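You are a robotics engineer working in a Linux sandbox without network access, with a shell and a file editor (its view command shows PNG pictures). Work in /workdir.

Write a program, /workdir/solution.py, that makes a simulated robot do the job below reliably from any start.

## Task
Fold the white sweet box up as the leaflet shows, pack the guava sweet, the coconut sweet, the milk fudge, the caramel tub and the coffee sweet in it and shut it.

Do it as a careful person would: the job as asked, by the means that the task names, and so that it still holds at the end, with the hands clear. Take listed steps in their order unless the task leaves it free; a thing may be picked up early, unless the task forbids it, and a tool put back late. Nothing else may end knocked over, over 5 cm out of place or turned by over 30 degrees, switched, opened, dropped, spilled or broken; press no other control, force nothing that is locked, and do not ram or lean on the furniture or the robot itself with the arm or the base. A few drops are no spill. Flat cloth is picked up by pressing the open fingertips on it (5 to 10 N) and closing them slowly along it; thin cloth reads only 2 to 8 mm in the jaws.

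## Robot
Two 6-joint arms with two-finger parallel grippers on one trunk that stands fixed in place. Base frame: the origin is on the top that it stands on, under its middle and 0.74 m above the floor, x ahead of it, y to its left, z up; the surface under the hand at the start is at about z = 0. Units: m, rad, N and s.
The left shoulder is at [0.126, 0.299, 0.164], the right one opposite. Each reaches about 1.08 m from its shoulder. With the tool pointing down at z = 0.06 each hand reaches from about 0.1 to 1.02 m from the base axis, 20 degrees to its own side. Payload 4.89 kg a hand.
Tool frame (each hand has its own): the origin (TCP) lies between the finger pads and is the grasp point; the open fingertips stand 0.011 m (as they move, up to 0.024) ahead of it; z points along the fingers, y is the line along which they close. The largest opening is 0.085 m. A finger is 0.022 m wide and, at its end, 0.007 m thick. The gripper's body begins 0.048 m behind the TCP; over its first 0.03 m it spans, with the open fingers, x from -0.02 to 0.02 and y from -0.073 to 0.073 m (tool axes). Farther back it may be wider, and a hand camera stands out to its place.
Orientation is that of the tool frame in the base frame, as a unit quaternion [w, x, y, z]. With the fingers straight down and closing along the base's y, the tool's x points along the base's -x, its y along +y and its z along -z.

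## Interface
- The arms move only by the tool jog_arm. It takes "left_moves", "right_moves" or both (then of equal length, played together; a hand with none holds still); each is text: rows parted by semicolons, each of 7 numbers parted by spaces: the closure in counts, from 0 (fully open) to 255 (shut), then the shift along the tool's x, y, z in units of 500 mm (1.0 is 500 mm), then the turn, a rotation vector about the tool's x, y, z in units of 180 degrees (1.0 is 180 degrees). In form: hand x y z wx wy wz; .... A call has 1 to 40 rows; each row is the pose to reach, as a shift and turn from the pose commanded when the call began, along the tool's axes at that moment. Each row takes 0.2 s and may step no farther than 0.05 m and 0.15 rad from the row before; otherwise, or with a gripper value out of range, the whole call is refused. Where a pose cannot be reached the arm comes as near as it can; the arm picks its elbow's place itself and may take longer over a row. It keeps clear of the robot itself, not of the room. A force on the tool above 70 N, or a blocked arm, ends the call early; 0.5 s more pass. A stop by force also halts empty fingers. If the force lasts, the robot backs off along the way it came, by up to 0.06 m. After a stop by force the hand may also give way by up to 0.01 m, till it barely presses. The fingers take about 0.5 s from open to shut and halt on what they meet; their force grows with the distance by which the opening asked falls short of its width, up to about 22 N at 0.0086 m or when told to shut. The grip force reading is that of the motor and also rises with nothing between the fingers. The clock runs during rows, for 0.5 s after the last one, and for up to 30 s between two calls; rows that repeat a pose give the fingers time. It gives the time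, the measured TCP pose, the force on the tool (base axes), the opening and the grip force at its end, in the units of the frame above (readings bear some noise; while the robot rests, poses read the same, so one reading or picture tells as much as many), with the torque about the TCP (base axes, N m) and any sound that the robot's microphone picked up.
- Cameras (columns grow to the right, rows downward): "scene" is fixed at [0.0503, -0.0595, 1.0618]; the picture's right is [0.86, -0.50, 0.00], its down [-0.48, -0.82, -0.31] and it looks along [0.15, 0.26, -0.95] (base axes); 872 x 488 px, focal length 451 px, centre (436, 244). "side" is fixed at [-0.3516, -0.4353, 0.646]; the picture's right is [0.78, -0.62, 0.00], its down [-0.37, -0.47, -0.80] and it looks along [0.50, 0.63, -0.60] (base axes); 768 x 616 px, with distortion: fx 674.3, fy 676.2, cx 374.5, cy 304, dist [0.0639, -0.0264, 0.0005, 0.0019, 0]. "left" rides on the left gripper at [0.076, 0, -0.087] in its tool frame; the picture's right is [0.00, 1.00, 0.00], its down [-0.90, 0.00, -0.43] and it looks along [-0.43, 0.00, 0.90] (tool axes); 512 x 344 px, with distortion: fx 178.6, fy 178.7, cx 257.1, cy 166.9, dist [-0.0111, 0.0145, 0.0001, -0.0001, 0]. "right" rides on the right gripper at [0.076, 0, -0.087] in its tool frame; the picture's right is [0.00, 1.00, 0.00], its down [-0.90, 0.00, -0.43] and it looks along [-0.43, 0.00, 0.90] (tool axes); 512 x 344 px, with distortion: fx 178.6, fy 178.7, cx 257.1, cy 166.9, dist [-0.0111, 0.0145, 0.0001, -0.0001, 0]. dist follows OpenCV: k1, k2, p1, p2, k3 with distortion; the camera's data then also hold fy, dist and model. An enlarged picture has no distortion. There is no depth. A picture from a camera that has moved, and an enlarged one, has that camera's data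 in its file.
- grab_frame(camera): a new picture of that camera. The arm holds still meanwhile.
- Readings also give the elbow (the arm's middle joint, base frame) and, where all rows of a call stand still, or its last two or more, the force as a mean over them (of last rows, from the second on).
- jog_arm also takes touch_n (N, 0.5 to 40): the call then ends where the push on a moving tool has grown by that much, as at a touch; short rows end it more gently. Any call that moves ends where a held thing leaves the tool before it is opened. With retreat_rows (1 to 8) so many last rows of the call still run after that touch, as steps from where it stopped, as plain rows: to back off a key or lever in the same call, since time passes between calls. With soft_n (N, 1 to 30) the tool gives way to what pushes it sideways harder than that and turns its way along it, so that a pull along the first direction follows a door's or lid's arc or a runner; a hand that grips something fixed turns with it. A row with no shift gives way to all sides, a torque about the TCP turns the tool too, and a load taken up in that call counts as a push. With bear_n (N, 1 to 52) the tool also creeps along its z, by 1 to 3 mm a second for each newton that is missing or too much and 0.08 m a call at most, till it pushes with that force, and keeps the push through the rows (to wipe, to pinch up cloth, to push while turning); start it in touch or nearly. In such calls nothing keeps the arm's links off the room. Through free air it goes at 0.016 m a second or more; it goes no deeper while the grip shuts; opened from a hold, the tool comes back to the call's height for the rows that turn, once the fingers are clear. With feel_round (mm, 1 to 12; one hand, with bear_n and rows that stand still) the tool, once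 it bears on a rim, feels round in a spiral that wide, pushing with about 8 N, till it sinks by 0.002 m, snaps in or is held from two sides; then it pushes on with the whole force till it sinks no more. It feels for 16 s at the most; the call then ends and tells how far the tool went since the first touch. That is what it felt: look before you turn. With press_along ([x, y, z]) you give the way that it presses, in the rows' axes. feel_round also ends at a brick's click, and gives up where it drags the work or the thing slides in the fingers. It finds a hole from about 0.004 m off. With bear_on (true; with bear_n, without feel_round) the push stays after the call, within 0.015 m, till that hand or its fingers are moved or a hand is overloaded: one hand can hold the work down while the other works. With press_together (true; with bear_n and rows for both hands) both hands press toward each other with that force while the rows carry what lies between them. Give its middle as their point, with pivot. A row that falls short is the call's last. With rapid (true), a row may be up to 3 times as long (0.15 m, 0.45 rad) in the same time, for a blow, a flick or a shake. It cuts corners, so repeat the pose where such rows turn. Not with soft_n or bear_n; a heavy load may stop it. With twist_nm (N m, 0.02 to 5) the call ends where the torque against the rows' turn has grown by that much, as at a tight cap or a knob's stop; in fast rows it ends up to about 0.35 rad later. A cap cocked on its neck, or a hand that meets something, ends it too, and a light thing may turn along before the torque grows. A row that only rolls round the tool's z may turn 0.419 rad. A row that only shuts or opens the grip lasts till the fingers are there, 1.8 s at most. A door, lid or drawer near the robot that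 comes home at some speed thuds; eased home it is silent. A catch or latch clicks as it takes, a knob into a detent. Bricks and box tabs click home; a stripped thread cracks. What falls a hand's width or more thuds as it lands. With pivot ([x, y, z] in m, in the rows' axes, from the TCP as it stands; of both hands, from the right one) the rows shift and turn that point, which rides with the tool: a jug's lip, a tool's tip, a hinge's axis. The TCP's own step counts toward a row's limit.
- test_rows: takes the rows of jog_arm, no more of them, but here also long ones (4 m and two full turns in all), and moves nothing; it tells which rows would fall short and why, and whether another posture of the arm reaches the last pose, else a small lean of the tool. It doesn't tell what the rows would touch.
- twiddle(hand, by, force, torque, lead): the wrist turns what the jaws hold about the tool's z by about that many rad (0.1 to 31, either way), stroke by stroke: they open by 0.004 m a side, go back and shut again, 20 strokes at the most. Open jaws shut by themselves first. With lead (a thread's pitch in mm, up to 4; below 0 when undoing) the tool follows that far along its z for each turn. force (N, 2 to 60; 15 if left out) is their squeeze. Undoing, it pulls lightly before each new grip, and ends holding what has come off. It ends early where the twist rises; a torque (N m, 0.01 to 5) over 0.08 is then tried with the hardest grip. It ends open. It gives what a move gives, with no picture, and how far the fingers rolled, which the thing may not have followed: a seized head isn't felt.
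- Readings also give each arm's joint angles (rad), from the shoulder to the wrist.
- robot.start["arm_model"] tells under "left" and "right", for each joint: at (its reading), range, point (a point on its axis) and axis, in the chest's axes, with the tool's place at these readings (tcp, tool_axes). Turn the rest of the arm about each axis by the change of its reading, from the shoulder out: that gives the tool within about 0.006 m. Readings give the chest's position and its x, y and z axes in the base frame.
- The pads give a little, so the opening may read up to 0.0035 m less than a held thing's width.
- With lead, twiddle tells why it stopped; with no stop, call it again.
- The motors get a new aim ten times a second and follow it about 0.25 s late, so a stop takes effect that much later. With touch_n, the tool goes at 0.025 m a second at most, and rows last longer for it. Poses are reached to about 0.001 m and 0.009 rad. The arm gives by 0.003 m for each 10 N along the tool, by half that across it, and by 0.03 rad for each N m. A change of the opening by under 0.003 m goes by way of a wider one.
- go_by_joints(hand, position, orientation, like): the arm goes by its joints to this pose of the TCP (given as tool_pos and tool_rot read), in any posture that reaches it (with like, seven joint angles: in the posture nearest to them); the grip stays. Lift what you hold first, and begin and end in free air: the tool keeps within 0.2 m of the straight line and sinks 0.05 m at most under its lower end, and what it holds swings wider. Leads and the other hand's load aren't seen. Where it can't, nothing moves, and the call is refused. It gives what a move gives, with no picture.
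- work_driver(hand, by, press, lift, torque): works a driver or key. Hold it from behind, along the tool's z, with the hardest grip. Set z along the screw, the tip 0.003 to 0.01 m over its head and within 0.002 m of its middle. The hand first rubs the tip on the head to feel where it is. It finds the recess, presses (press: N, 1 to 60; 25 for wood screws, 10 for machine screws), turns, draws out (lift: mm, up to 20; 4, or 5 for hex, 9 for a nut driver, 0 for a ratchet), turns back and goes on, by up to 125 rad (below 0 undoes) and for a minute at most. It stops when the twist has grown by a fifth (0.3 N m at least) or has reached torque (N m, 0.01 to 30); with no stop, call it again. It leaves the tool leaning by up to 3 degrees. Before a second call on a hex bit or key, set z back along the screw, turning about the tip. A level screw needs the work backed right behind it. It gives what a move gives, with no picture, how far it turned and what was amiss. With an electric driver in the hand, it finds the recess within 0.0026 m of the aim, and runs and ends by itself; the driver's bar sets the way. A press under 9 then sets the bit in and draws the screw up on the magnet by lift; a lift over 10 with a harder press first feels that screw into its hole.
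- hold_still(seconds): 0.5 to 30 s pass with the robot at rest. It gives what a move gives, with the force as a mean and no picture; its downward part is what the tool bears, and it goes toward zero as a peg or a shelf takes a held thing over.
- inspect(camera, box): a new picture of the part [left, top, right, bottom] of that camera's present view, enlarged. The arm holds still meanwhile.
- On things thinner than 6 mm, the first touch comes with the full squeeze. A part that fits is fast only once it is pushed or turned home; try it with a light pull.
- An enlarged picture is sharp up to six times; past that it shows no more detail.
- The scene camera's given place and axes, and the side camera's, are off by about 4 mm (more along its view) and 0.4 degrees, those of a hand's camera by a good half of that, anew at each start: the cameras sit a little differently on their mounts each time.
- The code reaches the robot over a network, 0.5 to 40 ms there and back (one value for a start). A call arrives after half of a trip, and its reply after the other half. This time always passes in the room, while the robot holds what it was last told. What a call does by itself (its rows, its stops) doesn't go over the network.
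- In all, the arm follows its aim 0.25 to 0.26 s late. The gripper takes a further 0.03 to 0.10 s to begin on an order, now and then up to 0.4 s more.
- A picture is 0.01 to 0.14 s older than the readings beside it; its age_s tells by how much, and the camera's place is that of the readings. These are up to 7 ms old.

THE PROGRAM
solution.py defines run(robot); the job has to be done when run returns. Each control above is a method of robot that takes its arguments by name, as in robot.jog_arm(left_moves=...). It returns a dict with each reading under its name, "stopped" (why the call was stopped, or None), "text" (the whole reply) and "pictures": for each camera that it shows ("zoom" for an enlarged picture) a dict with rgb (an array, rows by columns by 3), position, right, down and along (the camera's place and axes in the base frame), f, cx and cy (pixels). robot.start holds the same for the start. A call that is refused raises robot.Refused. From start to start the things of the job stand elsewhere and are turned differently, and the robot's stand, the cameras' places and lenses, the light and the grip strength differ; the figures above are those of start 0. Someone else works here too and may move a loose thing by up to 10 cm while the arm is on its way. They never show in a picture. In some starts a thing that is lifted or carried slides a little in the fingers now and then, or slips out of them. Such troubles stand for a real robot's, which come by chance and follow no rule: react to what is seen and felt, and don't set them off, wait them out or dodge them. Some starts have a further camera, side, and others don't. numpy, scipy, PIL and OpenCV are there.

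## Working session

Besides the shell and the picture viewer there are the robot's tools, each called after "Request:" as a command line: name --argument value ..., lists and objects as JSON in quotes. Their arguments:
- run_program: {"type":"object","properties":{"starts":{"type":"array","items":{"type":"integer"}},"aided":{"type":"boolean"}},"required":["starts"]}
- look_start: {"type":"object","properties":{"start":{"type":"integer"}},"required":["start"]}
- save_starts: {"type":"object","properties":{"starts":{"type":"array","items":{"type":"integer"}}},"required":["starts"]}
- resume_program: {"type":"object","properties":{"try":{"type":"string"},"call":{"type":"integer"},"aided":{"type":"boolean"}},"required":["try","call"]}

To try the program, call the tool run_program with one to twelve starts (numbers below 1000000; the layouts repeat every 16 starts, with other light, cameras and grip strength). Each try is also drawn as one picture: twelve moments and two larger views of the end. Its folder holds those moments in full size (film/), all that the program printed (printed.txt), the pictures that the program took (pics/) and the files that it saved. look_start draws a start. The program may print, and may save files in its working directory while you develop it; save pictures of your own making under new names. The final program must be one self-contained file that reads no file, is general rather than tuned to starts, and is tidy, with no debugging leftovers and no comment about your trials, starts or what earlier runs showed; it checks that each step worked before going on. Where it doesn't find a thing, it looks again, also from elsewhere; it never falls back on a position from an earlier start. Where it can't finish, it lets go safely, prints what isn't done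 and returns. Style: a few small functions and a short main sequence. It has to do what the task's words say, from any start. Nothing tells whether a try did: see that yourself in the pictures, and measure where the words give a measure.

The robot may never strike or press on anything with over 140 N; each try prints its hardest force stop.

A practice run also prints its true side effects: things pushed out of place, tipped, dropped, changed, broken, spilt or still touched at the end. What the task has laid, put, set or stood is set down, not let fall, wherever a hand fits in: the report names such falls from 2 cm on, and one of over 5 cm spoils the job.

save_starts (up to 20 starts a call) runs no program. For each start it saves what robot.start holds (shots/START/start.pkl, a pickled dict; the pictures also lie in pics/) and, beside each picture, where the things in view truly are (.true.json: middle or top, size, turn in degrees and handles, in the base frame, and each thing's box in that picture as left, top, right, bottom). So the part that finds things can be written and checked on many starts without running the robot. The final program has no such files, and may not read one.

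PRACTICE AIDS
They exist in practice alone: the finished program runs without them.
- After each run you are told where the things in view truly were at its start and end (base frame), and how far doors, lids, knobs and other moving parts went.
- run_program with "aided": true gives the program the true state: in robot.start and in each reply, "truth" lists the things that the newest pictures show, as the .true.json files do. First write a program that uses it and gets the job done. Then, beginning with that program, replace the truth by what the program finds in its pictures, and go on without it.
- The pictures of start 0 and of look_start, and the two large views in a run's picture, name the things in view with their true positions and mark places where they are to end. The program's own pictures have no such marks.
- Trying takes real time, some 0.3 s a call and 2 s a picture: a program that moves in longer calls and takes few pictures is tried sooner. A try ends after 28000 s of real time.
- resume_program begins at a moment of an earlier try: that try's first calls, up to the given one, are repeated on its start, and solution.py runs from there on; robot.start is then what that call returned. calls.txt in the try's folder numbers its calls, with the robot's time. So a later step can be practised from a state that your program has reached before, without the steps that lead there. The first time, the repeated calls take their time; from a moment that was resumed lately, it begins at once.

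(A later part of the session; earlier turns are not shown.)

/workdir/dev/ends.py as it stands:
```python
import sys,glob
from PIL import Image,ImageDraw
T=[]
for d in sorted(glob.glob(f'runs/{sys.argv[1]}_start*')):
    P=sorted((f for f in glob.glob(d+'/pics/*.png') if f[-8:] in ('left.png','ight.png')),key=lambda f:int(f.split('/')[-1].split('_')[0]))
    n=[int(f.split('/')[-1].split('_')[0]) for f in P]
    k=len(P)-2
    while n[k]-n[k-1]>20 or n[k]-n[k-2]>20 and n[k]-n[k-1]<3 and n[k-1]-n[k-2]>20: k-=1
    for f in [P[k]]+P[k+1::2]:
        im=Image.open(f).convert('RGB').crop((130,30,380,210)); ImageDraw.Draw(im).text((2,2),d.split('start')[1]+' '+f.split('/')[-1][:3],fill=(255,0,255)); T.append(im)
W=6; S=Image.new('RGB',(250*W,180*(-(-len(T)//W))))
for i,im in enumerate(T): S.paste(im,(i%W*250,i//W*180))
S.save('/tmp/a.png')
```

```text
truly, at the start (base frame, m): white sweet box middle [0.107, 0.16, 0.002], turned 172.0 degrees; guava sweet middle [0.331, 0.303, 0.018], turned -87.0 degrees; white sweet box inside top [0.107, 0.159, 0.003], turned 172.0 degrees; coconut sweet middle [0.329, 0.213, 0.018], turned -91.0 degrees; milk fudge middle [0.327, 0.123, 0.018], turned -97.0 degrees; caramel tub middle [0.324, 0.033, 0.018], turned -91.0 degrees; coffee sweet middle [0.322, -0.057, 0.018], turned -88.0 degrees; sweet box leaflet middle [0.529, 0.156, 0.133], turned -90.0 degrees; yellow face cloth middle [0.356, 0.613, 0.02], its own corners [[0.258, 0.627, 0.003], [0.335, 0.555, 0.003], [0.529, 0.632, 0.003], [0.325, 0.723, 0.005]], 34% lying open; sweets board middle [0.327, 0.123, 0.005], turned -91.0 degrees; white sweet box left back ear middle [0.207, 0.037, 0.002], turned to 0.0 degrees (shut 90.0, open 0.0); white sweet box left side middle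 [0.223, 0.144, 0.002], turned to 0.0 degrees (shut 90.0, open 0.0); white sweet box left lid wing middle [0.182, -0.068, 0.002], turned to 0.0 degrees (shut 90.0, open 0.0); white sweet box left front ear middle [0.238, 0.253, 0.002], turned to -0.0 degrees (shut 90.0, open 0.0); white sweet box inner wall middle [0.13, 0.323, 0.002], turned to 0.0 degrees (shut 90.0, open 0.0)
truly, at the end (base frame, m): white sweet box middle [0.091, 0.194, 0.002], turned 91.0 degrees; guava sweet middle [0.121, 0.224, 0.012], turned -90.0 degrees; white sweet box inside top [0.089, 0.194, 0.003], turned 91.0 degrees; coconut sweet middle [0.059, 0.243, 0.012], turned -90.0 degrees; milk fudge middle [0.06, 0.193, 0.012], turned -89.0 degrees; caramel tub middle [0.054, 0.146, 0.012], turned -89.0 degrees; coffee sweet middle [0.118, 0.162, 0.012], turned -89.0 degrees; white sweet box wall top middle [0.172, 0.196, 0.051], turned to 88.3 degrees (shut 90.0, open 0.0); white sweet box lid flap middle [0.163, 0.196, 0.029], turned to 86.6 degrees (shut 90.0, open 0.0); white sweet box front wall middle [0.175, 0.196, 0.026], turned to 89.4 degrees (shut 90.0, open 0.0); white sweet box inner wall middle [0.168, 0.196, 0.027], turned to 90.8 degrees (shut 90.0, open 0.0); white sweet box right front ear middle [0.17, 0.258, 0.026], turned to 89.6 degrees (shut 90.0, open 0.0); white sweet box back wall middle [0.005, 0.192, 0.026], turned to 87.5 degrees (shut 90.0, open 0.0); white sweet box left front ear middle [0.173, 0.134, 0.026], turned to 89.6 degrees (shut 90.0, open 0.0); white sweet box lid middle [0.084, 0.194, 0.05], turned to 93.1 degrees (shut 90.0, open 0.0); white sweet box left back ear middle [0.011, 0.129, 0.026], turned to 89.4 degrees (shut 90.0, open 0.0)
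truly, parts that move: white sweet box left back ear turns from 90 (shut) to 0 (open) degrees: 0 at the start, -78.9 to 172 on the way, 89.4 at the end; white sweet box left side turns from 90 (shut) to 0 (open) degrees: 0 at the start, 0 to 161.3 on the way, 90.1 at the end; white sweet box left lid wing turns from 90 (shut) to 0 (open) degrees: 0 at the start, 0 to 172 on the way, 101.6 at the end; white sweet box left front ear turns from 90 (shut) to 0 (open) degrees: -0 at the start, -78.9 to 172 on the way, 89.6 at the end; white sweet box inner wall turns from 90 (shut) to 0 (open) degrees: 0 at the start, 0 to 108.6 on the way, 90.8 at the end; white sweet box lid flap turns from 90 (shut) to 0 (open) degrees: 0 at the start, -41.3 to 104.6 on the way, 86.6 at the end; white sweet box lid turns from 90 (shut) to 0 (open) degrees: 0 at the start, -1.3 to 93.1 on the way, 93.1 at the end; white sweet box front wall turns from 90 (shut) to 0 (open) degrees: -0 at the start, -0 to 90.6 on the way, 89.4 at the end
The box is folded, packed and shut.

start 421: the program ran to its end; ended at 684 s after 418 calls; force stops 0; side effects: none; picture: runs/092_start421/film.png
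truly, at the start (base frame, m): white sweet box middle [0.061, 0.247, 0.002], turned 170.0 degrees; guava sweet middle [0.28, 0.344, 0.018], turned -88.0 degrees; white sweet box inside top [0.061, 0.246, 0.003], turned 170.0 degrees; coconut sweet middle [0.277, 0.254, 0.018], turned -92.0 degrees; milk fudge middle [0.275, 0.164, 0.018], turned -98.0 degrees; caramel tub middle [0.272, 0.074, 0.018], turned -92.0 degrees; coffee sweet middle [0.27, -0.016, 0.018], turned -89.0 degrees; sweet box leaflet middle [0.452, 0.111, 0.133], turned -91.0 degrees; yellow face cloth middle [0.306, 0.663, 0.02], its own corners [[0.208, 0.677, 0.003], [0.285, 0.605, 0.003], [0.479, 0.682, 0.003], [0.275, 0.773, 0.005]], 34% lying open; sweets board middle [0.275, 0.164, 0.005], turned -92.0 degrees; white sweet box left back ear middle [0.157, 0.121, 0.002], turned to 0.0 degrees (shut 90.0, open 0.0); white sweet box left lid wing middle [0.129, 0.017, 0.002], turned to 0.0 degrees (shut 90.0, open 0.0); white sweet box left side middle [0.176, 0.228, 0.002], turned to 0.0 degrees (shut 90.0, open 0.0); red sock middle [0.295, -0.303, 0.008], its own corners (two of the hem, then the upper outer ends) [[0.153, -0.271, 0.012], [0.289, -0.369, 0.008], [0.446, -0.291, 0.011], [0.418, -0.242, 0.016]], the middle of its top edge [0.266, -0.299, 0.006], 100% lying open; red sock middle [0.294, -0.299, 0.002], its own corners (two of the hem, then the upper outer ends) [[0.152, -0.267, 0.004], [0.289, -0.366, 0.002], [0.447, -0.288, 0.003], [0.417, -0.236, 0.006]], the middle of its top edge [0.266, -0.295, 0.001], 100% lying open; white sweet box lid middle [0.025, 0.038, 0.002], turned to 0.0 degrees (shut 90.0, open 0.0)
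truly, at the end (base frame, m): white sweet box middle [0.084, 0.197, 0.002], turned 90.0 degrees; guava sweet middle [0.112, 0.227, 0.012], turned -91.0 degrees; white sweet box inside top [0.082, 0.197, 0.003], turned 90.0 degrees; coconut sweet middle [0.049, 0.246, 0.012], turned -91.0 degrees; milk fudge middle [0.052, 0.198, 0.012], turned -90.0 degrees; caramel tub middle [0.047, 0.148, 0.012], turned -90.0 degrees; coffee sweet middle [0.11, 0.165, 0.012], turned -90.0 degrees; white sweet box wall top middle [0.165, 0.197, 0.051], turned to 87.9 degrees (shut 90.0, open 0.0); white sweet box front wall middle [0.168, 0.197, 0.026], turned to 89.4 degrees (shut 90.0, open 0.0); white sweet box lid flap middle [0.156, 0.197, 0.028], turned to 86.5 degrees (shut 90.0, open 0.0); white sweet box inner wall middle [0.161, 0.197, 0.027], turned to 91.3 degrees (shut 90.0, open 0.0); white sweet box back wall middle [-0.002, 0.196, 0.026], turned to 87.5 degrees (shut 90.0, open 0.0); white sweet box left front ear middle [0.165, 0.135, 0.026], turned to 89.6 degrees (shut 90.0, open 0.0); white sweet box lid middle [0.077, 0.197, 0.05], turned to 93.2 degrees (shut 90.0, open 0.0); white sweet box left back ear middle [0.003, 0.132, 0.026], turned to 89.4 degrees (shut 90.0, open 0.0); white sweet box right back ear middle [0.002, 0.26, 0.026], turned to 89.4 degrees (shut 90.0, open 0.0)
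truly, parts that move: white sweet box left back ear turns from 90 (shut) to 0 (open) degrees: 0 at the start, -78.9 to 172 on the way, 89.4 at the end; white sweet box left lid wing turns from 90 (shut) to 0 (open) degrees: 0 at the start, 0 to 172 on the way, 101.7 at the end; white sweet box left side turns from 90 (shut) to 0 (open) degrees: 0 at the start, 0 to 161.4 on the way, 90.2 at the end; white sweet box lid turns from 90 (shut) to 0 (open) degrees: 0 at the start, -1.3 to 93.2 on the way, 93.2 at the end; white sweet box lid flap turns from 90 (shut) to 0 (open) degrees: 0 at the start, -36.8 to 105.2 on the way, 86.5 at the end; white sweet box left front ear turns from 90 (shut) to 0 (open) degrees: -0 at the start, -78.9 to 172 on the way, 89.6 at the end; white sweet box back wall turns from 90 (shut) to 0 (open) degrees: -0 at the start, -0.1 to 90.6 on the way, 87.5 at the end; white sweet box front wall turns from 90 (shut) to 0 (open) degrees: -0 at the start, -0.1 to 90.6 on the way, 89.4 at the end
The box is folded, packed and shut.

start 423: the program ran to its end; ended at 701 s after 444 calls; force stops 0; side effects: none; picture: runs/092_start423/film.png
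truly, at the start (base frame, m): white sweet box middle [0.014, 0.187, 0.002], turned -178.0 degrees; guava sweet middle [0.262, 0.352, 0.018], turned -89.0 degrees; white sweet box inside top [0.014, 0.185, 0.003], turned -178.0 degrees; coconut sweet middle [0.258, 0.262, 0.018], turned -93.0 degrees; milk fudge middle [0.254, 0.172, 0.018], turned -99.0 degrees; caramel tub middle [0.249, 0.083, 0.018], turned -93.0 degrees; coffee sweet middle [0.245, -0.007, 0.018], turned -90.0 degrees; sweet box leaflet middle [0.471, 0.202, 0.133], turned -79.0 degrees; yellow face cloth middle [0.306, 0.663, 0.02], its own corners [[0.208, 0.677, 0.003], [0.285, 0.605, 0.003], [0.479, 0.682, 0.003], [0.275, 0.773, 0.005]], 34% lying open; sweets board middle [0.254, 0.172, 0.005], turned -93.0 degrees
truly, at the end (base frame, m): white sweet box middle [0.09, 0.194, 0.002], turned 91.0 degrees; guava sweet middle [0.12, 0.225, 0.012], turned -91.0 degrees; white sweet box inside top [0.089, 0.194, 0.003], turned 91.0 degrees; coconut sweet middle [0.057, 0.241, 0.012], turned -92.0 degrees; milk fudge middle [0.059, 0.193, 0.012], turned -89.0 degrees; caramel tub middle [0.054, 0.145, 0.012], turned -89.0 degrees; coffee sweet middle [0.117, 0.166, 0.012], turned -89.0 degrees; white sweet box wall top middle [0.171, 0.195, 0.051], turned to 87.7 degrees (shut 90.0, open 0.0); white sweet box front wall middle [0.175, 0.195, 0.026], turned to 89.4 degrees (shut 90.0, open 0.0); white sweet box lid flap middle [0.163, 0.195, 0.029], turned to 86.6 degrees (shut 90.0, open 0.0); white sweet box inner wall middle [0.168, 0.195, 0.027], turned to 91.5 degrees (shut 90.0, open 0.0); white sweet box back wall middle [0.005, 0.192, 0.026], turned to 87.5 degrees (shut 90.0,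 open 0.0); white sweet box left front ear middle [0.172, 0.133, 0.026], turned to 89.6 degrees (shut 90.0, open 0.0); white sweet box lid middle [0.083, 0.194, 0.05], turned to 93.1 degrees (shut 90.0, open 0.0); white sweet box right back ear middle [0.008, 0.256, 0.026], turned to 89.4 degrees (shut 90.0, open 0.0); sweets board middle [0.253, 0.172, 0.005], turned -93.0 degrees
truly, parts that move: white sweet box left lid wing turns from 90 (shut) to 0 (open) degrees: 0 at the start, 0 to 172 on the way, 101.6 at the end; white sweet box lid flap turns from 90 (shut) to 0 (open) degrees: 0 at the start, -38.3 to 103 on the way, 86.6 at the end; white sweet box left back ear turns from 90 (shut) to 0 (open) degrees: 0 at the start, -78.9 to 172 on the way, 89.4 at the end; white sweet box lid turns from 90 (shut) to 0 (open) degrees: 0 at the start, -1.5 to 93.1 on the way, 93.1 at the end; white sweet box left side turns from 90 (shut) to 0 (open) degrees: 0 at the start, 0 to 161.3 on the way, 90.1 at the end; white sweet box left front ear turns from 90 (shut) to 0 (open) degrees: -0 at the start, -78.9 to 172 on the way, 89.6 at the end; white sweet box front wall turns from 90 (shut) to 0 (open) degrees: -0 at the start, -0 to 90.6 on the way, 89.4 at the end; white sweet box back wall turns from 90 (shut) to 0 (open) degrees: -0 at the start, -0.3 to 90.5 on the way, 87.5 at the end
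Trying again: the coffee sweet has moved.
The box is folded, packed and shut.

start 425: the program ran to its end; ended at 840 s after 536 calls; force stops 0; side effects: none; picture: runs/092_start425/film.png
truly, at the start (base frame, m): white sweet box middle [0.047, -0.157, 0.002], turned 180.0 degrees; guava sweet middle [0.281, 0.044, 0.018], turned -88.0 degrees; white sweet box inside top [0.047, -0.158, 0.003], turned 180.0 degrees; coconut sweet middle [0.278, -0.046, 0.018], turned -92.0 degrees; milk fudge middle [0.275, -0.136, 0.018], turned -98.0 degrees; caramel tub middle [0.271, -0.226, 0.018], turned -92.0 degrees; coffee sweet middle [0.268, -0.316, 0.018], turned -89.0 degrees; sweet box leaflet middle [0.44, -0.148, 0.133], turned -89.0 degrees; red sock middle [0.294, -0.603, 0.008], its own corners (two of the hem, then the upper outer ends) [[0.153, -0.571, 0.012], [0.289, -0.669, 0.008], [0.446, -0.591, 0.011], [0.418, -0.542, 0.016]], the middle of its top edge [0.266, -0.599, 0.006], 100% lying open; red sock middle [0.294, -0.599, 0.002], its own corners (two of the hem, then the upper outer ends) [[0.152, -0.567, 0.004], [0.289, -0.666, 0.002], [0.447, -0.588, 0.003], [0.417, -0.536, 0.006]], the middle of its top edge [0.266, -0.595, 0.001], 100% lying open; sweets board middle [0.275, -0.136, 0.005], turned -92.0 degrees; white sweet box left lid wing middle [0.151, -0.373, 0.002], turned to 0.0 degrees (shut 90.0, open 0.0); white sweet box left front ear middle [0.163, -0.048, 0.002], turned to -0.0 degrees (shut 90.0, open 0.0); white sweet box left side middle [0.163, -0.158, 0.002], turned to 0.0 degrees (shut 90.0, open 0.0); white sweet box left back ear middle [0.162, -0.266, 0.002], turned to 0.0 degrees (shut 90.0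, open 0.0); white sweet box lid flap middle [0.044, -0.468, 0.002], turned to 0.0 degrees (shut 90.0, open 0.0)
truly, at the end (base frame, m): white sweet box middle [0.081, -0.195, 0.002], turned 90.0 degrees; guava sweet middle [0.11, -0.221, 0.012], turned -87.0 degrees; white sweet box inside top [0.079, -0.195, 0.003], turned 90.0 degrees; coconut sweet middle [0.048, -0.244, 0.012], turned -94.0 degrees; milk fudge middle [0.048, -0.195, 0.012], turned -90.0 degrees; caramel tub middle [0.044, -0.149, 0.012], turned -99.0 degrees; coffee sweet middle [0.107, -0.162, 0.012], turned -90.0 degrees; white sweet box wall top middle [0.162, -0.195, 0.051], turned to 88.0 degrees (shut 90.0, open 0.0); white sweet box lid flap middle [0.153, -0.195, 0.03], turned to 87.1 degrees (shut 90.0, open 0.0); white sweet box front wall middle [0.165, -0.195, 0.026], turned to 89.4 degrees (shut 90.0, open 0.0); white sweet box inner wall middle [0.158, -0.195, 0.027], turned to 91.2 degrees (shut 90.0, open 0.0); white sweet box back wall middle [-0.005, -0.195, 0.026], turned to 87.5 degrees (shut 90.0, open 0.0); white sweet box left front ear middle [0.162, -0.257, 0.026], turned to 89.6 degrees (shut 90.0, open 0.0); white sweet box lid middle [0.074, -0.195, 0.05], turned to 92.5 degrees (shut 90.0, open 0.0); white sweet box left back ear middle [0.0, -0.259, 0.026], turned to 89.4 degrees (shut 90.0, open 0.0); white sweet box right back ear middle [0.0, -0.131, 0.026], turned to 89.4 degrees (shut 90.0, open 0.0)
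truly, parts that move: white sweet box left lid wing turns from 90 (shut) to 0 (open) degrees: 0 at the start, 0 to 172 on the way, 101.5 at the end; white sweet box left front ear turns from 90 (shut) to 0 (open) degrees: -0 at the start, -78.9 to 172 on the way, 89.6 at the end; white sweet box left side turns from 90 (shut) to 0 (open) degrees: 0 at the start, 0 to 161.7 on the way, 90.1 at the end; white sweet box left back ear turns from 90 (shut) to 0 (open) degrees: 0 at the start, -78.9 to 172 on the way, 89.4 at the end; white sweet box lid flap turns from 90 (shut) to 0 (open) degrees: 0 at the start, -37.5 to 103.5 on the way, 87.1 at the end; white sweet box inner wall turns from 90 (shut) to 0 (open) degrees: 0 at the start, 0 to 109 on the way, 91.2 at the end; white sweet box back wall turns from 90 (shut) to 0 (open) degrees: -0 at the start, -0.1 to 90.6 on the way, 87.5 at the end; white sweet box front wall turns from 90 (shut) to 0 (open) degrees: -0 at the start, -0 to 90.6 on the way, 89.4 at the end
Trying again: the caramel tub has slipped out.
Trying again: the coffee sweet has moved.
The box is folded, packed and shut.

start 426: the program ran to its end; ended at 666 s after 414 calls; force stops 0; side effects: none; picture: runs/092_start426/film.png
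truly, at the start (base frame, m): white sweet box middle [0.114, 0.175, 0.002], turned 179.0 degrees; guava sweet middle [0.315, 0.35, 0.018], turned -86.0 degrees; white sweet box inside top [0.114, 0.173, 0.003], turned 179.0 degrees; coconut sweet middle [0.315, 0.26, 0.018], turned -90.0 degrees; milk fudge middle [0.315, 0.17, 0.018], turned -96.0 degrees; caramel tub middle [0.315, 0.08, 0.018], turned -90.0 degrees; coffee sweet middle [0.315, -0.01, 0.018], turned -87.0 degrees; sweet box leaflet middle [0.511, 0.136, 0.133], turned -93.0 degrees; yellow face cloth middle [0.356, 0.663, 0.02], its own corners [[0.258, 0.677, 0.003], [0.335, 0.605, 0.003], [0.529, 0.682, 0.003], [0.325, 0.773, 0.005]], 34% lying open; sweets board middle [0.315, 0.17, 0.005], turned -90.0 degrees; white sweet box left back ear middle [0.228, 0.065, 0.002], turned to 0.0 degrees (shut 90.0, open 0.0); white sweet box left lid wing middle [0.217, -0.042, 0.002], turned to 0.0 degrees (shut 90.0, open 0.0); white sweet box left side middle [0.23, 0.173, 0.002], turned to 0.0 degrees (shut 90.0, open 0.0)
truly, at the end (base frame, m): white sweet box middle [0.087, 0.194, 0.002], turned 90.0 degrees; guava sweet middle [0.117, 0.225, 0.012], turned -92.0 degrees; white sweet box inside top [0.085, 0.194, 0.003], turned 90.0 degrees; coconut sweet middle [0.055, 0.242, 0.012], turned -90.0 degrees; milk fudge middle [0.056, 0.196, 0.012], turned -90.0 degrees; caramel tub middle [0.05, 0.144, 0.012], turned -88.0 degrees; coffee sweet middle [0.114, 0.165, 0.012], turned -90.0 degrees; white sweet box wall top middle [0.168, 0.195, 0.051], turned to 87.9 degrees (shut 90.0, open 0.0); white sweet box lid flap middle [0.159, 0.195, 0.029], turned to 86.7 degrees (shut 90.0, open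 0.0); white sweet box front wall middle [0.171, 0.195, 0.026], turned to 89.4 degrees (shut 90.0, open 0.0); white sweet box inner wall middle [0.164, 0.195, 0.027], turned to 91.2 degrees (shut 90.0, open 0.0); white sweet box right front ear middle [0.168, 0.257, 0.026], turned to 89.6 degrees (shut 90.0, open 0.0); white sweet box back wall middle [0.001, 0.194, 0.026], turned to 87.5 degrees (shut 90.0, open 0.0); white sweet box left front ear middle [0.168, 0.132, 0.026], turned to 89.6 degrees (shut 90.0, open 0.0); white sweet box lid middle [0.08, 0.194, 0.05], turned to 92.9 degrees (shut 90.0, open 0.0); white sweet box left back ear middle [0.006, 0.13, 0.026], turned to 89.4 degrees (shut 90.0, open 0.0)
truly, parts that move: white sweet box left back ear turns from 90 (shut) to 0 (open) degrees: 0 at the start, -78.9 to 172 on the way, 89.4 at the end; white sweet box left lid wing turns from 90 (shut) to 0 (open) degrees: 0 at the start, 0 to 172 on the way, 101.7 at the end; white sweet box left side turns from 90 (shut) to 0 (open) degrees: 0 at the start, 0 to 161.2 on the way, 90.2 at the end; white sweet box lid flap turns from 90 (shut) to 0 (open) degrees: 0 at the start, -39.4 to 103.2 on the way, 86.7 at the end; white sweet box lid turns from 90 (shut) to 0 (open) degrees: 0 at the start, -1.6 to 92.9 on the way, 92.9 at the end; white sweet box back wall turns from 90 (shut) to 0 (open) degrees: -0 at the start, -0.2 to 90.5 on the way, 87.5 at the end; white sweet box left front ear turns from 90 (shut) to 0 (open) degrees: -0 at the start, -78.9 to 172 on the way, 89.6 at the end; white sweet box front wall turns from 90 (shut) to 0 (open) degrees: -0 at the start, -0 to 90.6 on the way, 89.4 at the end
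The box is folded, packed and shut.

start 428: the program ran to its end; ended at 775 s after 511 calls; force stops 0; side effects: none; picture: runs/092_start428/film.png
truly, at the start (base frame, m): white sweet box middle [0.085, 0.176, 0.002], turned -179.0 degrees; guava sweet middle [0.299, 0.297, 0.018], turned -86.0 degrees; white sweet box inside top [0.085, 0.175, 0.003], turned -179.0 degrees; coconut sweet middle [0.299, 0.207, 0.018], turned -90.0 degrees; milk fudge middle [0.298, 0.117, 0.018], turned -96.0 degrees; caramel tub middle [0.298, 0.027, 0.018], turned -90.0 degrees; coffee sweet middle [0.298, -0.063, 0.018], turned -87.0 degrees; sweet box leaflet middle [0.513, 0.045, 0.133], turned -73.0 degrees; sweets board middle [0.298, 0.117, 0.005], turned -90.0 degrees; yellow face cloth middle [0.356, 0.613, 0.02], its own corners [[0.258, 0.627, 0.003], [0.335, 0.555, 0.003], [0.529, 0.632, 0.003], [0.325, 0.723, 0.005]], 34% lying open; white sweet box left back ear middle [0.203, 0.07, 0.002], turned to 0.0 degrees (shut 90.0, open 0.0); white sweet box left lid wing middle [0.195, -0.037, 0.002], turned to 0.0 degrees (shut 90.0, open 0.0); white sweet box left side middle [0.202, 0.178, 0.002], turned to 0.0 degrees (shut 90.0, open 0.0); white sweet box left front ear middle [0.2, 0.288, 0.002], turned to -0.0 degrees (shut 90.0, open 0.0)
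truly, at the end (base frame, m): white sweet box middle [0.088, 0.194, 0.002], turned 91.0 degrees; guava sweet middle [0.119, 0.223, 0.012], turned -91.0 degrees; white sweet box inside top [0.087, 0.194, 0.003], turned 91.0 degrees; coconut sweet middle [0.056, 0.244, 0.012], turned -96.0 degrees; milk fudge middle [0.058, 0.195, 0.012], turned -89.0 degrees; caramel tub middle [0.051, 0.148, 0.012], turned -87.0 degrees; coffee sweet middle [0.116, 0.163, 0.012], turned -89.0 degrees; white sweet box wall top middle [0.169, 0.195, 0.051], turned to 88.5 degrees (shut 90.0, open 0.0); white sweet box lid flap middle [0.161, 0.195, 0.031], turned to 87.3 degrees (shut 90.0, open 0.0); white sweet box front wall middle [0.173, 0.195, 0.026], turned to 89.4 degrees (shut 90.0, open 0.0); white sweet box inner wall middle [0.165, 0.195, 0.027], turned to 90.7 degrees (shut 90.0, open 0.0); white sweet box back wall middle [0.003, 0.193, 0.026], turned to 87.4 degrees (shut 90.0, open 0.0); white sweet box left front ear middle [0.17, 0.133, 0.026], turned to 89.6 degrees (shut 90.0, open 0.0); white sweet box lid middle [0.081, 0.194, 0.051], turned to 92.3 degrees (shut 90.0, open 0.0); white sweet box left back ear middle [0.008, 0.129, 0.026], turned to 89.4 degrees (shut 90.0, open 0.0); white sweet box right back ear middle [0.006, 0.257, 0.026], turned to 89.4 degrees (shut 90.0, open 0.0)
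truly, parts that move: white sweet box left back ear turns from 90 (shut) to 0 (open) degrees: 0 at the start, -78.9 to 172 on the way, 89.4 at the end; white sweet box left lid wing turns from 90 (shut) to 0 (open) degrees: 0 at the start, 0 to 172 on the way, 101.5 at the end; white sweet box left side turns from 90 (shut) to 0 (open) degrees: 0 at the start, 0 to 161.3 on the way, 90.2 at the end; white sweet box left front ear turns from 90 (shut) to 0 (open) degrees: -0 at the start, -78.9 to 172 on the way, 89.6 at the end; white sweet box lid flap turns from 90 (shut) to 0 (open) degrees: 0 at the start, -37.9 to 101.7 on the way, 87.3 at the end; white sweet box lid turns from 90 (shut) to 0 (open) degrees: 0 at the start, -1.4 to 92.3 on the way, 92.3 at the end; white sweet box front wall turns from 90 (shut) to 0 (open) degrees: -0 at the start, -0 to 90.5 on the way, 89.4 at the end; white sweet box wall top turns from 90 (shut) to 0 (open) degrees: -0 at the start, -0 to 97.5 on the way, 88.5 at the end
Trying again: the milk fudge is not between the fingers.
The box is folded, packed and shut.

start 429: the program ran to its end; ended at 688 s after 432 calls; force stops 0; side effects: none; picture: runs/092_start429/film.png
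truly, at the start (base frame, m): white sweet box middle [0.032, 0.201, 0.002], turned 156.0 degrees; guava sweet middle [0.243, 0.108, 0.018], turned 90.0 degrees; white sweet box inside top [0.031, 0.199, 0.003], turned 156.0 degrees; coconut sweet middle [0.249, 0.198, 0.018], turned 86.0 degrees; milk fudge middle [0.255, 0.288, 0.018], turned 80.0 degrees; caramel tub middle [0.261, 0.378, 0.018], turned 86.0 degrees; coffee sweet middle [0.267, 0.468, 0.018], turned 89.0 degrees; sweet box leaflet middle [0.444, 0.213, 0.133], turned -87.0 degrees; yellow face cloth middle [0.306, 0.663, 0.02], its own corners [[0.208, 0.677, 0.003], [0.285, 0.605, 0.003], [0.479, 0.682, 0.003], [0.275, 0.773, 0.005]], 34% lying open; sweets board middle [0.255, 0.288, 0.005], turned 86.0 degrees; white sweet box left side middle [0.138, 0.153, 0.002], turned to 0.0 degrees (shut 90.0, open 0.0); white sweet box left front ear middle [0.183, 0.253, 0.002], turned to -0.0 degrees (shut 90.0, open 0.0); white sweet box left back ear middle [0.093, 0.054, 0.002], turned to 0.0 degrees (shut 90.0, open 0.0)
truly, at the end (base frame, m): white sweet box middle [0.087, 0.194, 0.002], turned 90.0 degrees; guava sweet middle [0.118, 0.224, 0.012], turned 87.0 degrees; white sweet box inside top [0.086, 0.194, 0.003], turned 90.0 degrees; coconut sweet middle [0.056, 0.242, 0.012], turned 86.0 degrees; milk fudge middle [0.056, 0.194, 0.012], turned 90.0 degrees; caramel tub middle [0.051, 0.146, 0.012], turned 88.0 degrees; coffee sweet middle [0.114, 0.163, 0.012], turned 90.0 degrees; white sweet box wall top middle [0.168, 0.194, 0.051], turned to 88.9 degrees (shut 90.0, open 0.0); white sweet box front wall middle [0.172, 0.194, 0.026], turned to 89.4 degrees (shut 90.0, open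 0.0); white sweet box lid flap middle [0.16, 0.194, 0.029], turned to 86.6 degrees (shut 90.0, open 0.0); white sweet box inner wall middle [0.165, 0.194, 0.027], turned to 90.2 degrees (shut 90.0, open 0.0); white sweet box right front ear middle [0.168, 0.256, 0.026], turned to 89.6 degrees (shut 90.0, open 0.0); white sweet box back wall middle [0.002, 0.193, 0.026], turned to 87.5 degrees (shut 90.0, open 0.0); white sweet box left front ear middle [0.169, 0.132, 0.026], turned to 89.6 degrees (shut 90.0, open 0.0); white sweet box lid middle [0.08, 0.194, 0.05], turned to 93.1 degrees (shut 90.0, open 0.0); white sweet box right back ear middle [0.006, 0.257, 0.026], turned to 89.4 degrees (shut 90.0, open 0.0)
truly, parts that move: white sweet box left side turns from 90 (shut) to 0 (open) degrees: 0 at the start, 0 to 161.3 on the way, 90.2 at the end; white sweet box left front ear turns from 90 (shut) to 0 (open) degrees: -0 at the start, -78.9 to 172 on the way, 89.6 at the end; white sweet box left back ear turns from 90 (shut) to 0 (open) degrees: 0 at the start, -78.9 to 172 on the way, 89.4 at the end; white sweet box left lid wing turns from 90 (shut) to 0 (open) degrees: 0 at the start, 0 to 172 on the way, 101.6 at the end; white sweet box front wall turns from 90 (shut) to 0 (open) degrees: -0 at the start, -0 to 90.6 on the way, 89.4 at the end; white sweet box wall top turns from 90 (shut) to 0 (open) degrees: -0 at the start, -0 to 97.7 on the way, 88.9 at the end; white sweet box inner wall turns from 90 (shut) to 0 (open) degrees: -0 at the start, -0 to 109.3 on the way, 90.2 at the end; white sweet box back wall turns from 90 (shut) to 0 (open) degrees: -0 at the start, -0.3 to 90.6 on the way, 87.5 at the end
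Trying again: the coffee sweet has moved.
The box is folded, packed and shut.

start 430: the program ran to its end; ended at 777 s after 463 calls; force stops 0; side effects: none; picture: runs/092_start430/film.png
truly, at the start (base frame, m): white sweet box middle [0.026, -0.148, 0.002], turned -179.0 degrees; guava sweet middle [0.244, 0.043, 0.018], turned -81.0 degrees; coconut sweet middle [0.252, -0.046, 0.018], turned -85.0 degrees; milk fudge middle [0.26, -0.136, 0.018], turned -91.0 degrees; caramel tub middle [0.268, -0.225, 0.018], turned -85.0 degrees; coffee sweet middle [0.276, -0.315, 0.018], turned -82.0 degrees; sweet box leaflet middle [0.44, -0.107, 0.133], turned -88.0 degrees; sweets board middle [0.26, -0.136, 0.005], turned -85.0 degrees; red sock middle [0.294, -0.603, 0.008], its own corners (two of the hem, then the upper outer ends) [[0.153, -0.571, 0.012], [0.289, -0.669, 0.008], [0.446, -0.591, 0.011], [0.418, -0.542, 0.016]], the middle of its top edge [0.266, -0.599, 0.006], 100% lying open; red sock middle [0.294, -0.599, 0.002], its own corners (two of the hem, then the upper outer ends) [[0.152, -0.567, 0.004], [0.289, -0.666, 0.002], [0.447, -0.588, 0.003], [0.417, -0.536, 0.006]], the middle of its top edge [0.266, -0.595, 0.001], 100% lying open; white sweet box left front ear middle [0.14, -0.036, 0.002], turned to -0.0 degrees (shut 90.0, open 0.0); white sweet box left side middle [0.142, -0.146, 0.002], turned to 0.0 degrees (shut 90.0, open 0.0)
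truly, at the end (base frame, m): white sweet box middle [0.081, -0.196, 0.002], turned 90.0 degrees; white sweet box inside top [0.08, -0.196, 0.003], turned 90.0 degrees; coconut sweet middle [0.047, -0.242, 0.012], turned -84.0 degrees; milk fudge middle [0.049, -0.196, 0.012], turned -90.0 degrees; caramel tub middle [0.045, -0.15, 0.012], turned -85.0 degrees; coffee sweet middle [0.105, -0.167, 0.012], turned -90.0 degrees; white sweet box wall top middle [0.162, -0.196, 0.051], turned to 88.0 degrees (shut 90.0, open 0.0); white sweet box lid flap middle [0.154, -0.196, 0.03], turned to 86.9 degrees (shut 90.0, open 0.0); white sweet box front wall middle [0.166, -0.196, 0.026], turned to 89.4 degrees (shut 90.0, open 0.0); white sweet box inner wall middle [0.159, -0.196, 0.027], turned to 91.1 degrees (shut 90.0, open 0.0); white sweet box left front ear middle [0.162, -0.258, 0.026], turned to 89.6 degrees (shut 90.0, open 0.0); white sweet box right front ear middle [0.163, -0.134, 0.026], turned to 89.6 degrees (shut 90.0, open 0.0); white sweet box back wall middle [-0.004, -0.195, 0.026], turned to 87.5 degrees (shut 90.0, open 0.0); white sweet box lid middle [0.074, -0.196, 0.05], turned to 92.8 degrees (shut 90.0, open 0.0); white sweet box left back ear middle [0.0, -0.259, 0.026], turned to 89.4 degrees (shut 90.0, open 0.0); white sweet box right back ear middle [0.001, -0.131, 0.026], turned to 89.4 degrees (shut 90.0, open 0.0)
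truly, parts that move: white sweet box left front ear turns from 90 (shut) to 0 (open) degrees: -0 at the start, -78.9 to 172 on the way, 89.6 at the end; white sweet box left side turns from 90 (shut) to 0 (open) degrees: 0 at the start, 0 to 161.6 on the way, 90.1 at the end; white sweet box inner wall turns from 90 (shut) to 0 (open) degrees: 0 at the start, 0 to 109.1 on the way, 91.1 at the end; white sweet box left back ear turns from 90 (shut) to 0 (open) degrees: 0 at the start, -78.8 to 172 on the way, 89.4 at the end; white sweet box left lid wing turns from 90 (shut) to 0 (open) degrees: 0 at the start, 0 to 172 on the way, 101.5 at the end; white sweet box back wall turns from 90 (shut) to 0 (open) degrees: -0 at the start, -0.1 to 90.5 on the way, 87.5 at the end; white sweet box lid turns from 90 (shut) to 0 (open) degrees: 0 at the start, -1.3 to 92.8 on the way, 92.8 at the end; white sweet box front wall turns from 90 (shut) to 0 (open) degrees: -0 at the start, -0 to 90.6 on the way, 89.4 at the end
The box is folded, packed and shut.

start 431: the program ran to its end; ended at 673 s after 416 calls; force stops 0; side effects: none; picture: runs/092_start431/film.png
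truly, at the start (base frame, m): white sweet box middle [0.07, 0.223, 0.002], turned -160.0 degrees; guava sweet middle [0.321, 0.348, 0.018], turned -86.0 degrees; white sweet box inside top [0.071, 0.222, 0.003], turned -160.0 degrees; coconut sweet middle [0.321, 0.258, 0.018], turned -90.0 degrees; milk fudge middle [0.322, 0.168, 0.018], turned -96.0 degrees; caramel tub middle [0.322, 0.078, 0.018], turned -90.0 degrees; coffee sweet middle [0.322, -0.012, 0.018], turned -87.0 degrees; yellow face cloth middle [0.356, 0.663, 0.02], its own corners [[0.258, 0.677, 0.003], [0.335, 0.606, 0.003], [0.529, 0.682, 0.003], [0.325, 0.773, 0.005]], 34% lying open; sweet box leaflet middle [0.517, 0.21, 0.133], turned -85.0 degrees; white sweet box left front ear middle [0.142, 0.367, 0.002], turned to -0.0 degrees (shut 90.0, open 0.0); white sweet box left lid wing middle [0.244, 0.057, 0.002], turned to 0.0 degrees (shut 90.0, open 0.0); sweets board middle [0.322, 0.168, 0.005], turned -90.0 degrees; white sweet box left side middle [0.18, 0.263, 0.002], turned to 0.0 degrees (shut 90.0, open 0.0); white sweet box left back ear middle [0.217, 0.162, 0.002], turned to 0.0 degrees (shut 90.0, open 0.0); white sweet box lid flap middle [0.177, -0.069, 0.002], turned to 0.0 degrees (shut 90.0, open 0.0); white sweet box lid middle [0.143, 0.024, 0.002], turned to 0.0 degrees (shut 90.0, open 0.0)
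truly, at the end (base frame, m): white sweet box middle [0.085, 0.197, 0.002], turned 90.0 degrees; guava sweet middle [0.113, 0.228, 0.012], turned -91.0 degrees; white sweet box inside top [0.083, 0.197, 0.003], turned 90.0 degrees; coconut sweet middle [0.052, 0.245, 0.012], turned -89.0 degrees; milk fudge middle [0.053, 0.197, 0.012], turned -90.0 degrees; caramel tub middle [0.048, 0.149, 0.012], turned -88.0 degrees; coffee sweet middle [0.111, 0.167, 0.012], turned -90.0 degrees; white sweet box wall top middle [0.166, 0.198, 0.051], turned to 87.4 degrees (shut 90.0, open 0.0); white sweet box lid flap middle [0.158, 0.198, 0.03], turned to 86.9 degrees (shut 90.0, open 0.0); white sweet box front wall middle [0.169, 0.198, 0.026], turned to 89.4 degrees (shut 90.0, open 0.0); white sweet box inner wall middle [0.162, 0.198, 0.027], turned to 91.7 degrees (shut 90.0, open 0.0); white sweet box back wall middle [0.0, 0.196, 0.026], turned to 87.5 degrees (shut 90.0, open 0.0); white sweet box left front ear middle [0.166, 0.135, 0.026], turned to 89.6 degrees (shut 90.0, open 0.0); white sweet box lid middle [0.078, 0.197, 0.05], turned to 92.8 degrees (shut 90.0, open 0.0); white sweet box right back ear middle [0.003, 0.26, 0.026], turned to 89.4 degrees (shut 90.0, open 0.0); white sweet box left back ear middle [0.004, 0.133, 0.026], turned to 89.4 degrees (shut 90.0, open 0.0)
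truly, parts that move: white sweet box left front ear turns from 90 (shut) to 0 (open) degrees: -0 at the start, -78.8 to 172 on the way, 89.6 at the end; white sweet box left lid wing turns from 90 (shut) to 0 (open) degrees: 0 at the start, 0 to 172 on the way, 101.5 at the end; white sweet box left side turns from 90 (shut) to 0 (open) degrees: 0 at the start, 0 to 161.1 on the way, 90.2 at the end; white sweet box left back ear turns from 90 (shut) to 0 (open) degrees: 0 at the start, -78.8 to 172 on the way, 89.4 at the end; white sweet box lid flap turns from 90 (shut) to 0 (open) degrees: 0 at the start, -38.3 to 107.3 on the way, 86.9 at the end; white sweet box lid turns from 90 (shut) to 0 (open) degrees: 0 at the start, -1.3 to 92.8 on the way, 92.8 at the end; white sweet box back wall turns from 90 (shut) to 0 (open) degrees: -0 at the start, -1.1 to 90.5 on the way, 87.5 at the end; white sweet box front wall turns from 90 (shut) to 0 (open) degrees: -0 at the start, -0 to 90.6 on the way, 89.4 at the end
The box is folded, packed and shut.
```

```bash
cd /workdir && cmp solution.py old/final_d.py && echo same && wc -l solution.py && python3 dev/ends.py 092 && ls -la /tmp/a.png
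```

```text
same
1364 solution.py
-rw-r--r-- 1 agent agent 1268622 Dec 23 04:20 /tmp/a.png
```

View /tmp/a.png

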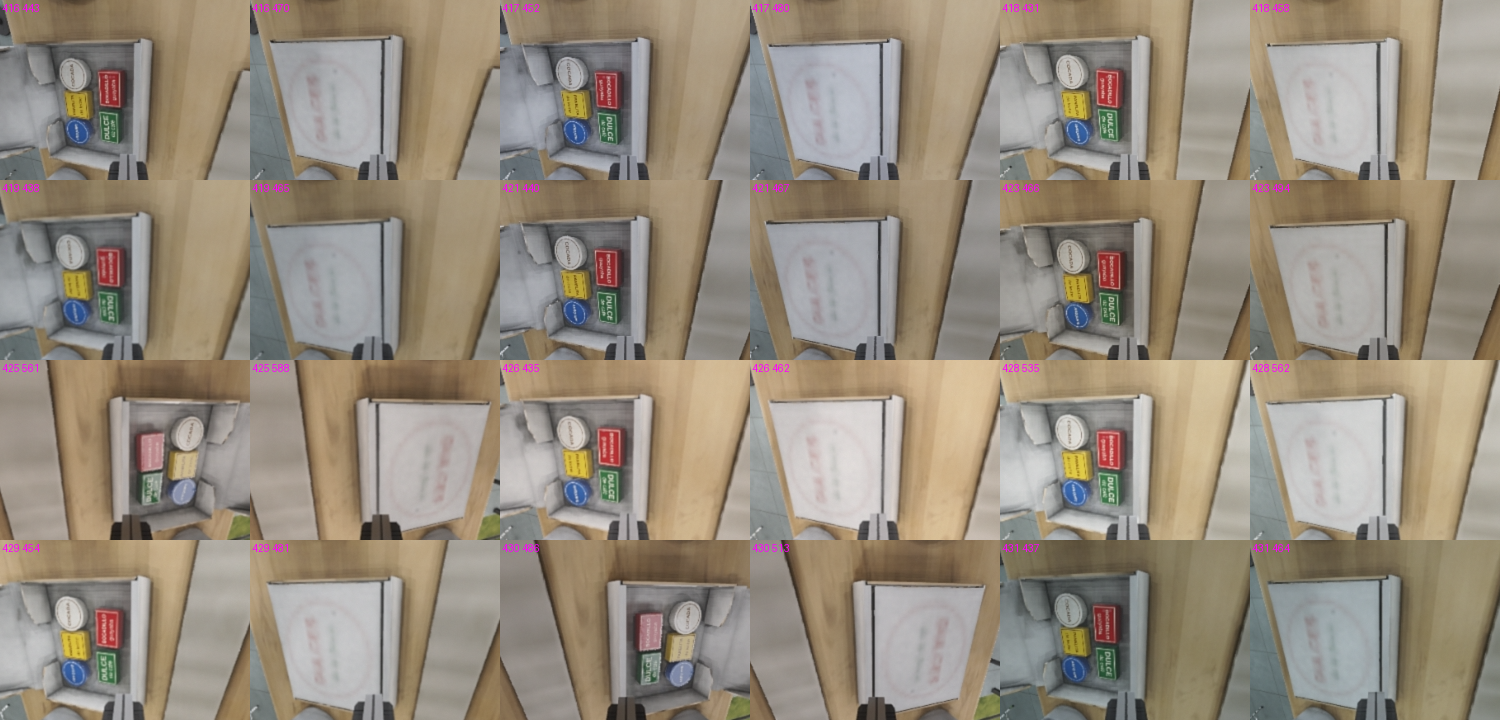

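```bash
cd /workdir && cat dev/ends.py; ls; ls -d */092* 2>/dev/null
```

```text
import sys,glob
from PIL import Image,ImageDraw
T=[]
for d in sorted(glob.glob(f'runs/{sys.argv[1]}_start*')):
    P=sorted((f for f in glob.glob(d+'/pics/*.png') if f[-8:] in ('left.png','ight.png')),key=lambda f:int(f.split('/')[-1].split('_')[0]))
    n=[int(f.split('/')[-1].split('_')[0]) for f in P]
    k=len(P)-2
    while n[k]-n[k-1]>20 or n[k]-n[k-2]>20 and n[k]-n[k-1]<3 and n[k-1]-n[k-2]>20: k-=1
    for f in [P[k]]+P[k+1::2]:
        im=Image.open(f).convert('RGB').crop((130,30,380,210)); ImageDraw.Draw(im).text((2,2),d.split('start')[1]+' '+f.split('/')[-1][:3],fill=(255,0,255)); T.append(im)
W=6; S=Image.new('RGB',(250*W,180*(-(-len(T)//W))))
for i,im in enumerate(T): S.paste(im,(i%W*250,i//W*180))
S.save('/tmp/a.png')
__pycache__
dev
exp.sh
final.sh
last.sh
ll.sh
old
pics
pk.sh
runs
shots
solution.py
src
start0
wl.sh
runs/092_start416
runs/092_start417
runs/092_start418
runs/092_start419
runs/092_start421
runs/092_start423
runs/092_start425
runs/092_start426
runs/092_start428
runs/092_start429
runs/092_start430
runs/092_start431
```

```bash
cd /workdir && for d in runs/092_start*; do echo "== $d"; cat $d/printed.txt; done; echo; grep -nE "open\(|truth|pickle|imwrite|\.save\(|environ|np\.load|imread" solution.py; grep -nE "^(import|from) " solution.py; python3 -m py_compile solution.py && echo compiles; sed -n '/^def run/,$p' solution.py
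```

```text
== runs/092_start416
The box is folded, packed and shut.
== runs/092_start417
The box is folded, packed and shut.
== runs/092_start418
The box is folded, packed and shut.
== runs/092_start419
The box is folded, packed and shut.
== runs/092_start421
The box is folded, packed and shut.
== runs/092_start423
Trying again: the coffee sweet has moved.
The box is folded, packed and shut.
== runs/092_start425
Trying again: the caramel tub has slipped out.
Trying again: the coffee sweet has moved.
The box is folded, packed and shut.
== runs/092_start426
The box is folded, packed and shut.
== runs/092_start428
Trying again: the milk fudge is not between the fingers.
The box is folded, packed and shut.
== runs/092_start429
Trying again: the coffee sweet has moved.
The box is folded, packed and shut.
== runs/092_start430
The box is folded, packed and shut.
== runs/092_start431
The box is folded, packed and shut.

6:import re
7:from contextlib import suppress
9:import cv2
10:import numpy as np
11:from scipy.spatial.transform import Rotation
compiles
def run(robot):
    arms = Arms(robot)
    eyes = Eyes(arms)
    for index, (_, step) in enumerate(STEPS):
        try:
            step(arms, eyes)
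        except (Failed, robot.Refused) as trouble:
            let_go(arms)
            print(f"Stopped: {trouble}. Not done: {', '.join(what for what, _ in STEPS[index:])}.")
            return
    print("The box is folded, packed and shut.")
```

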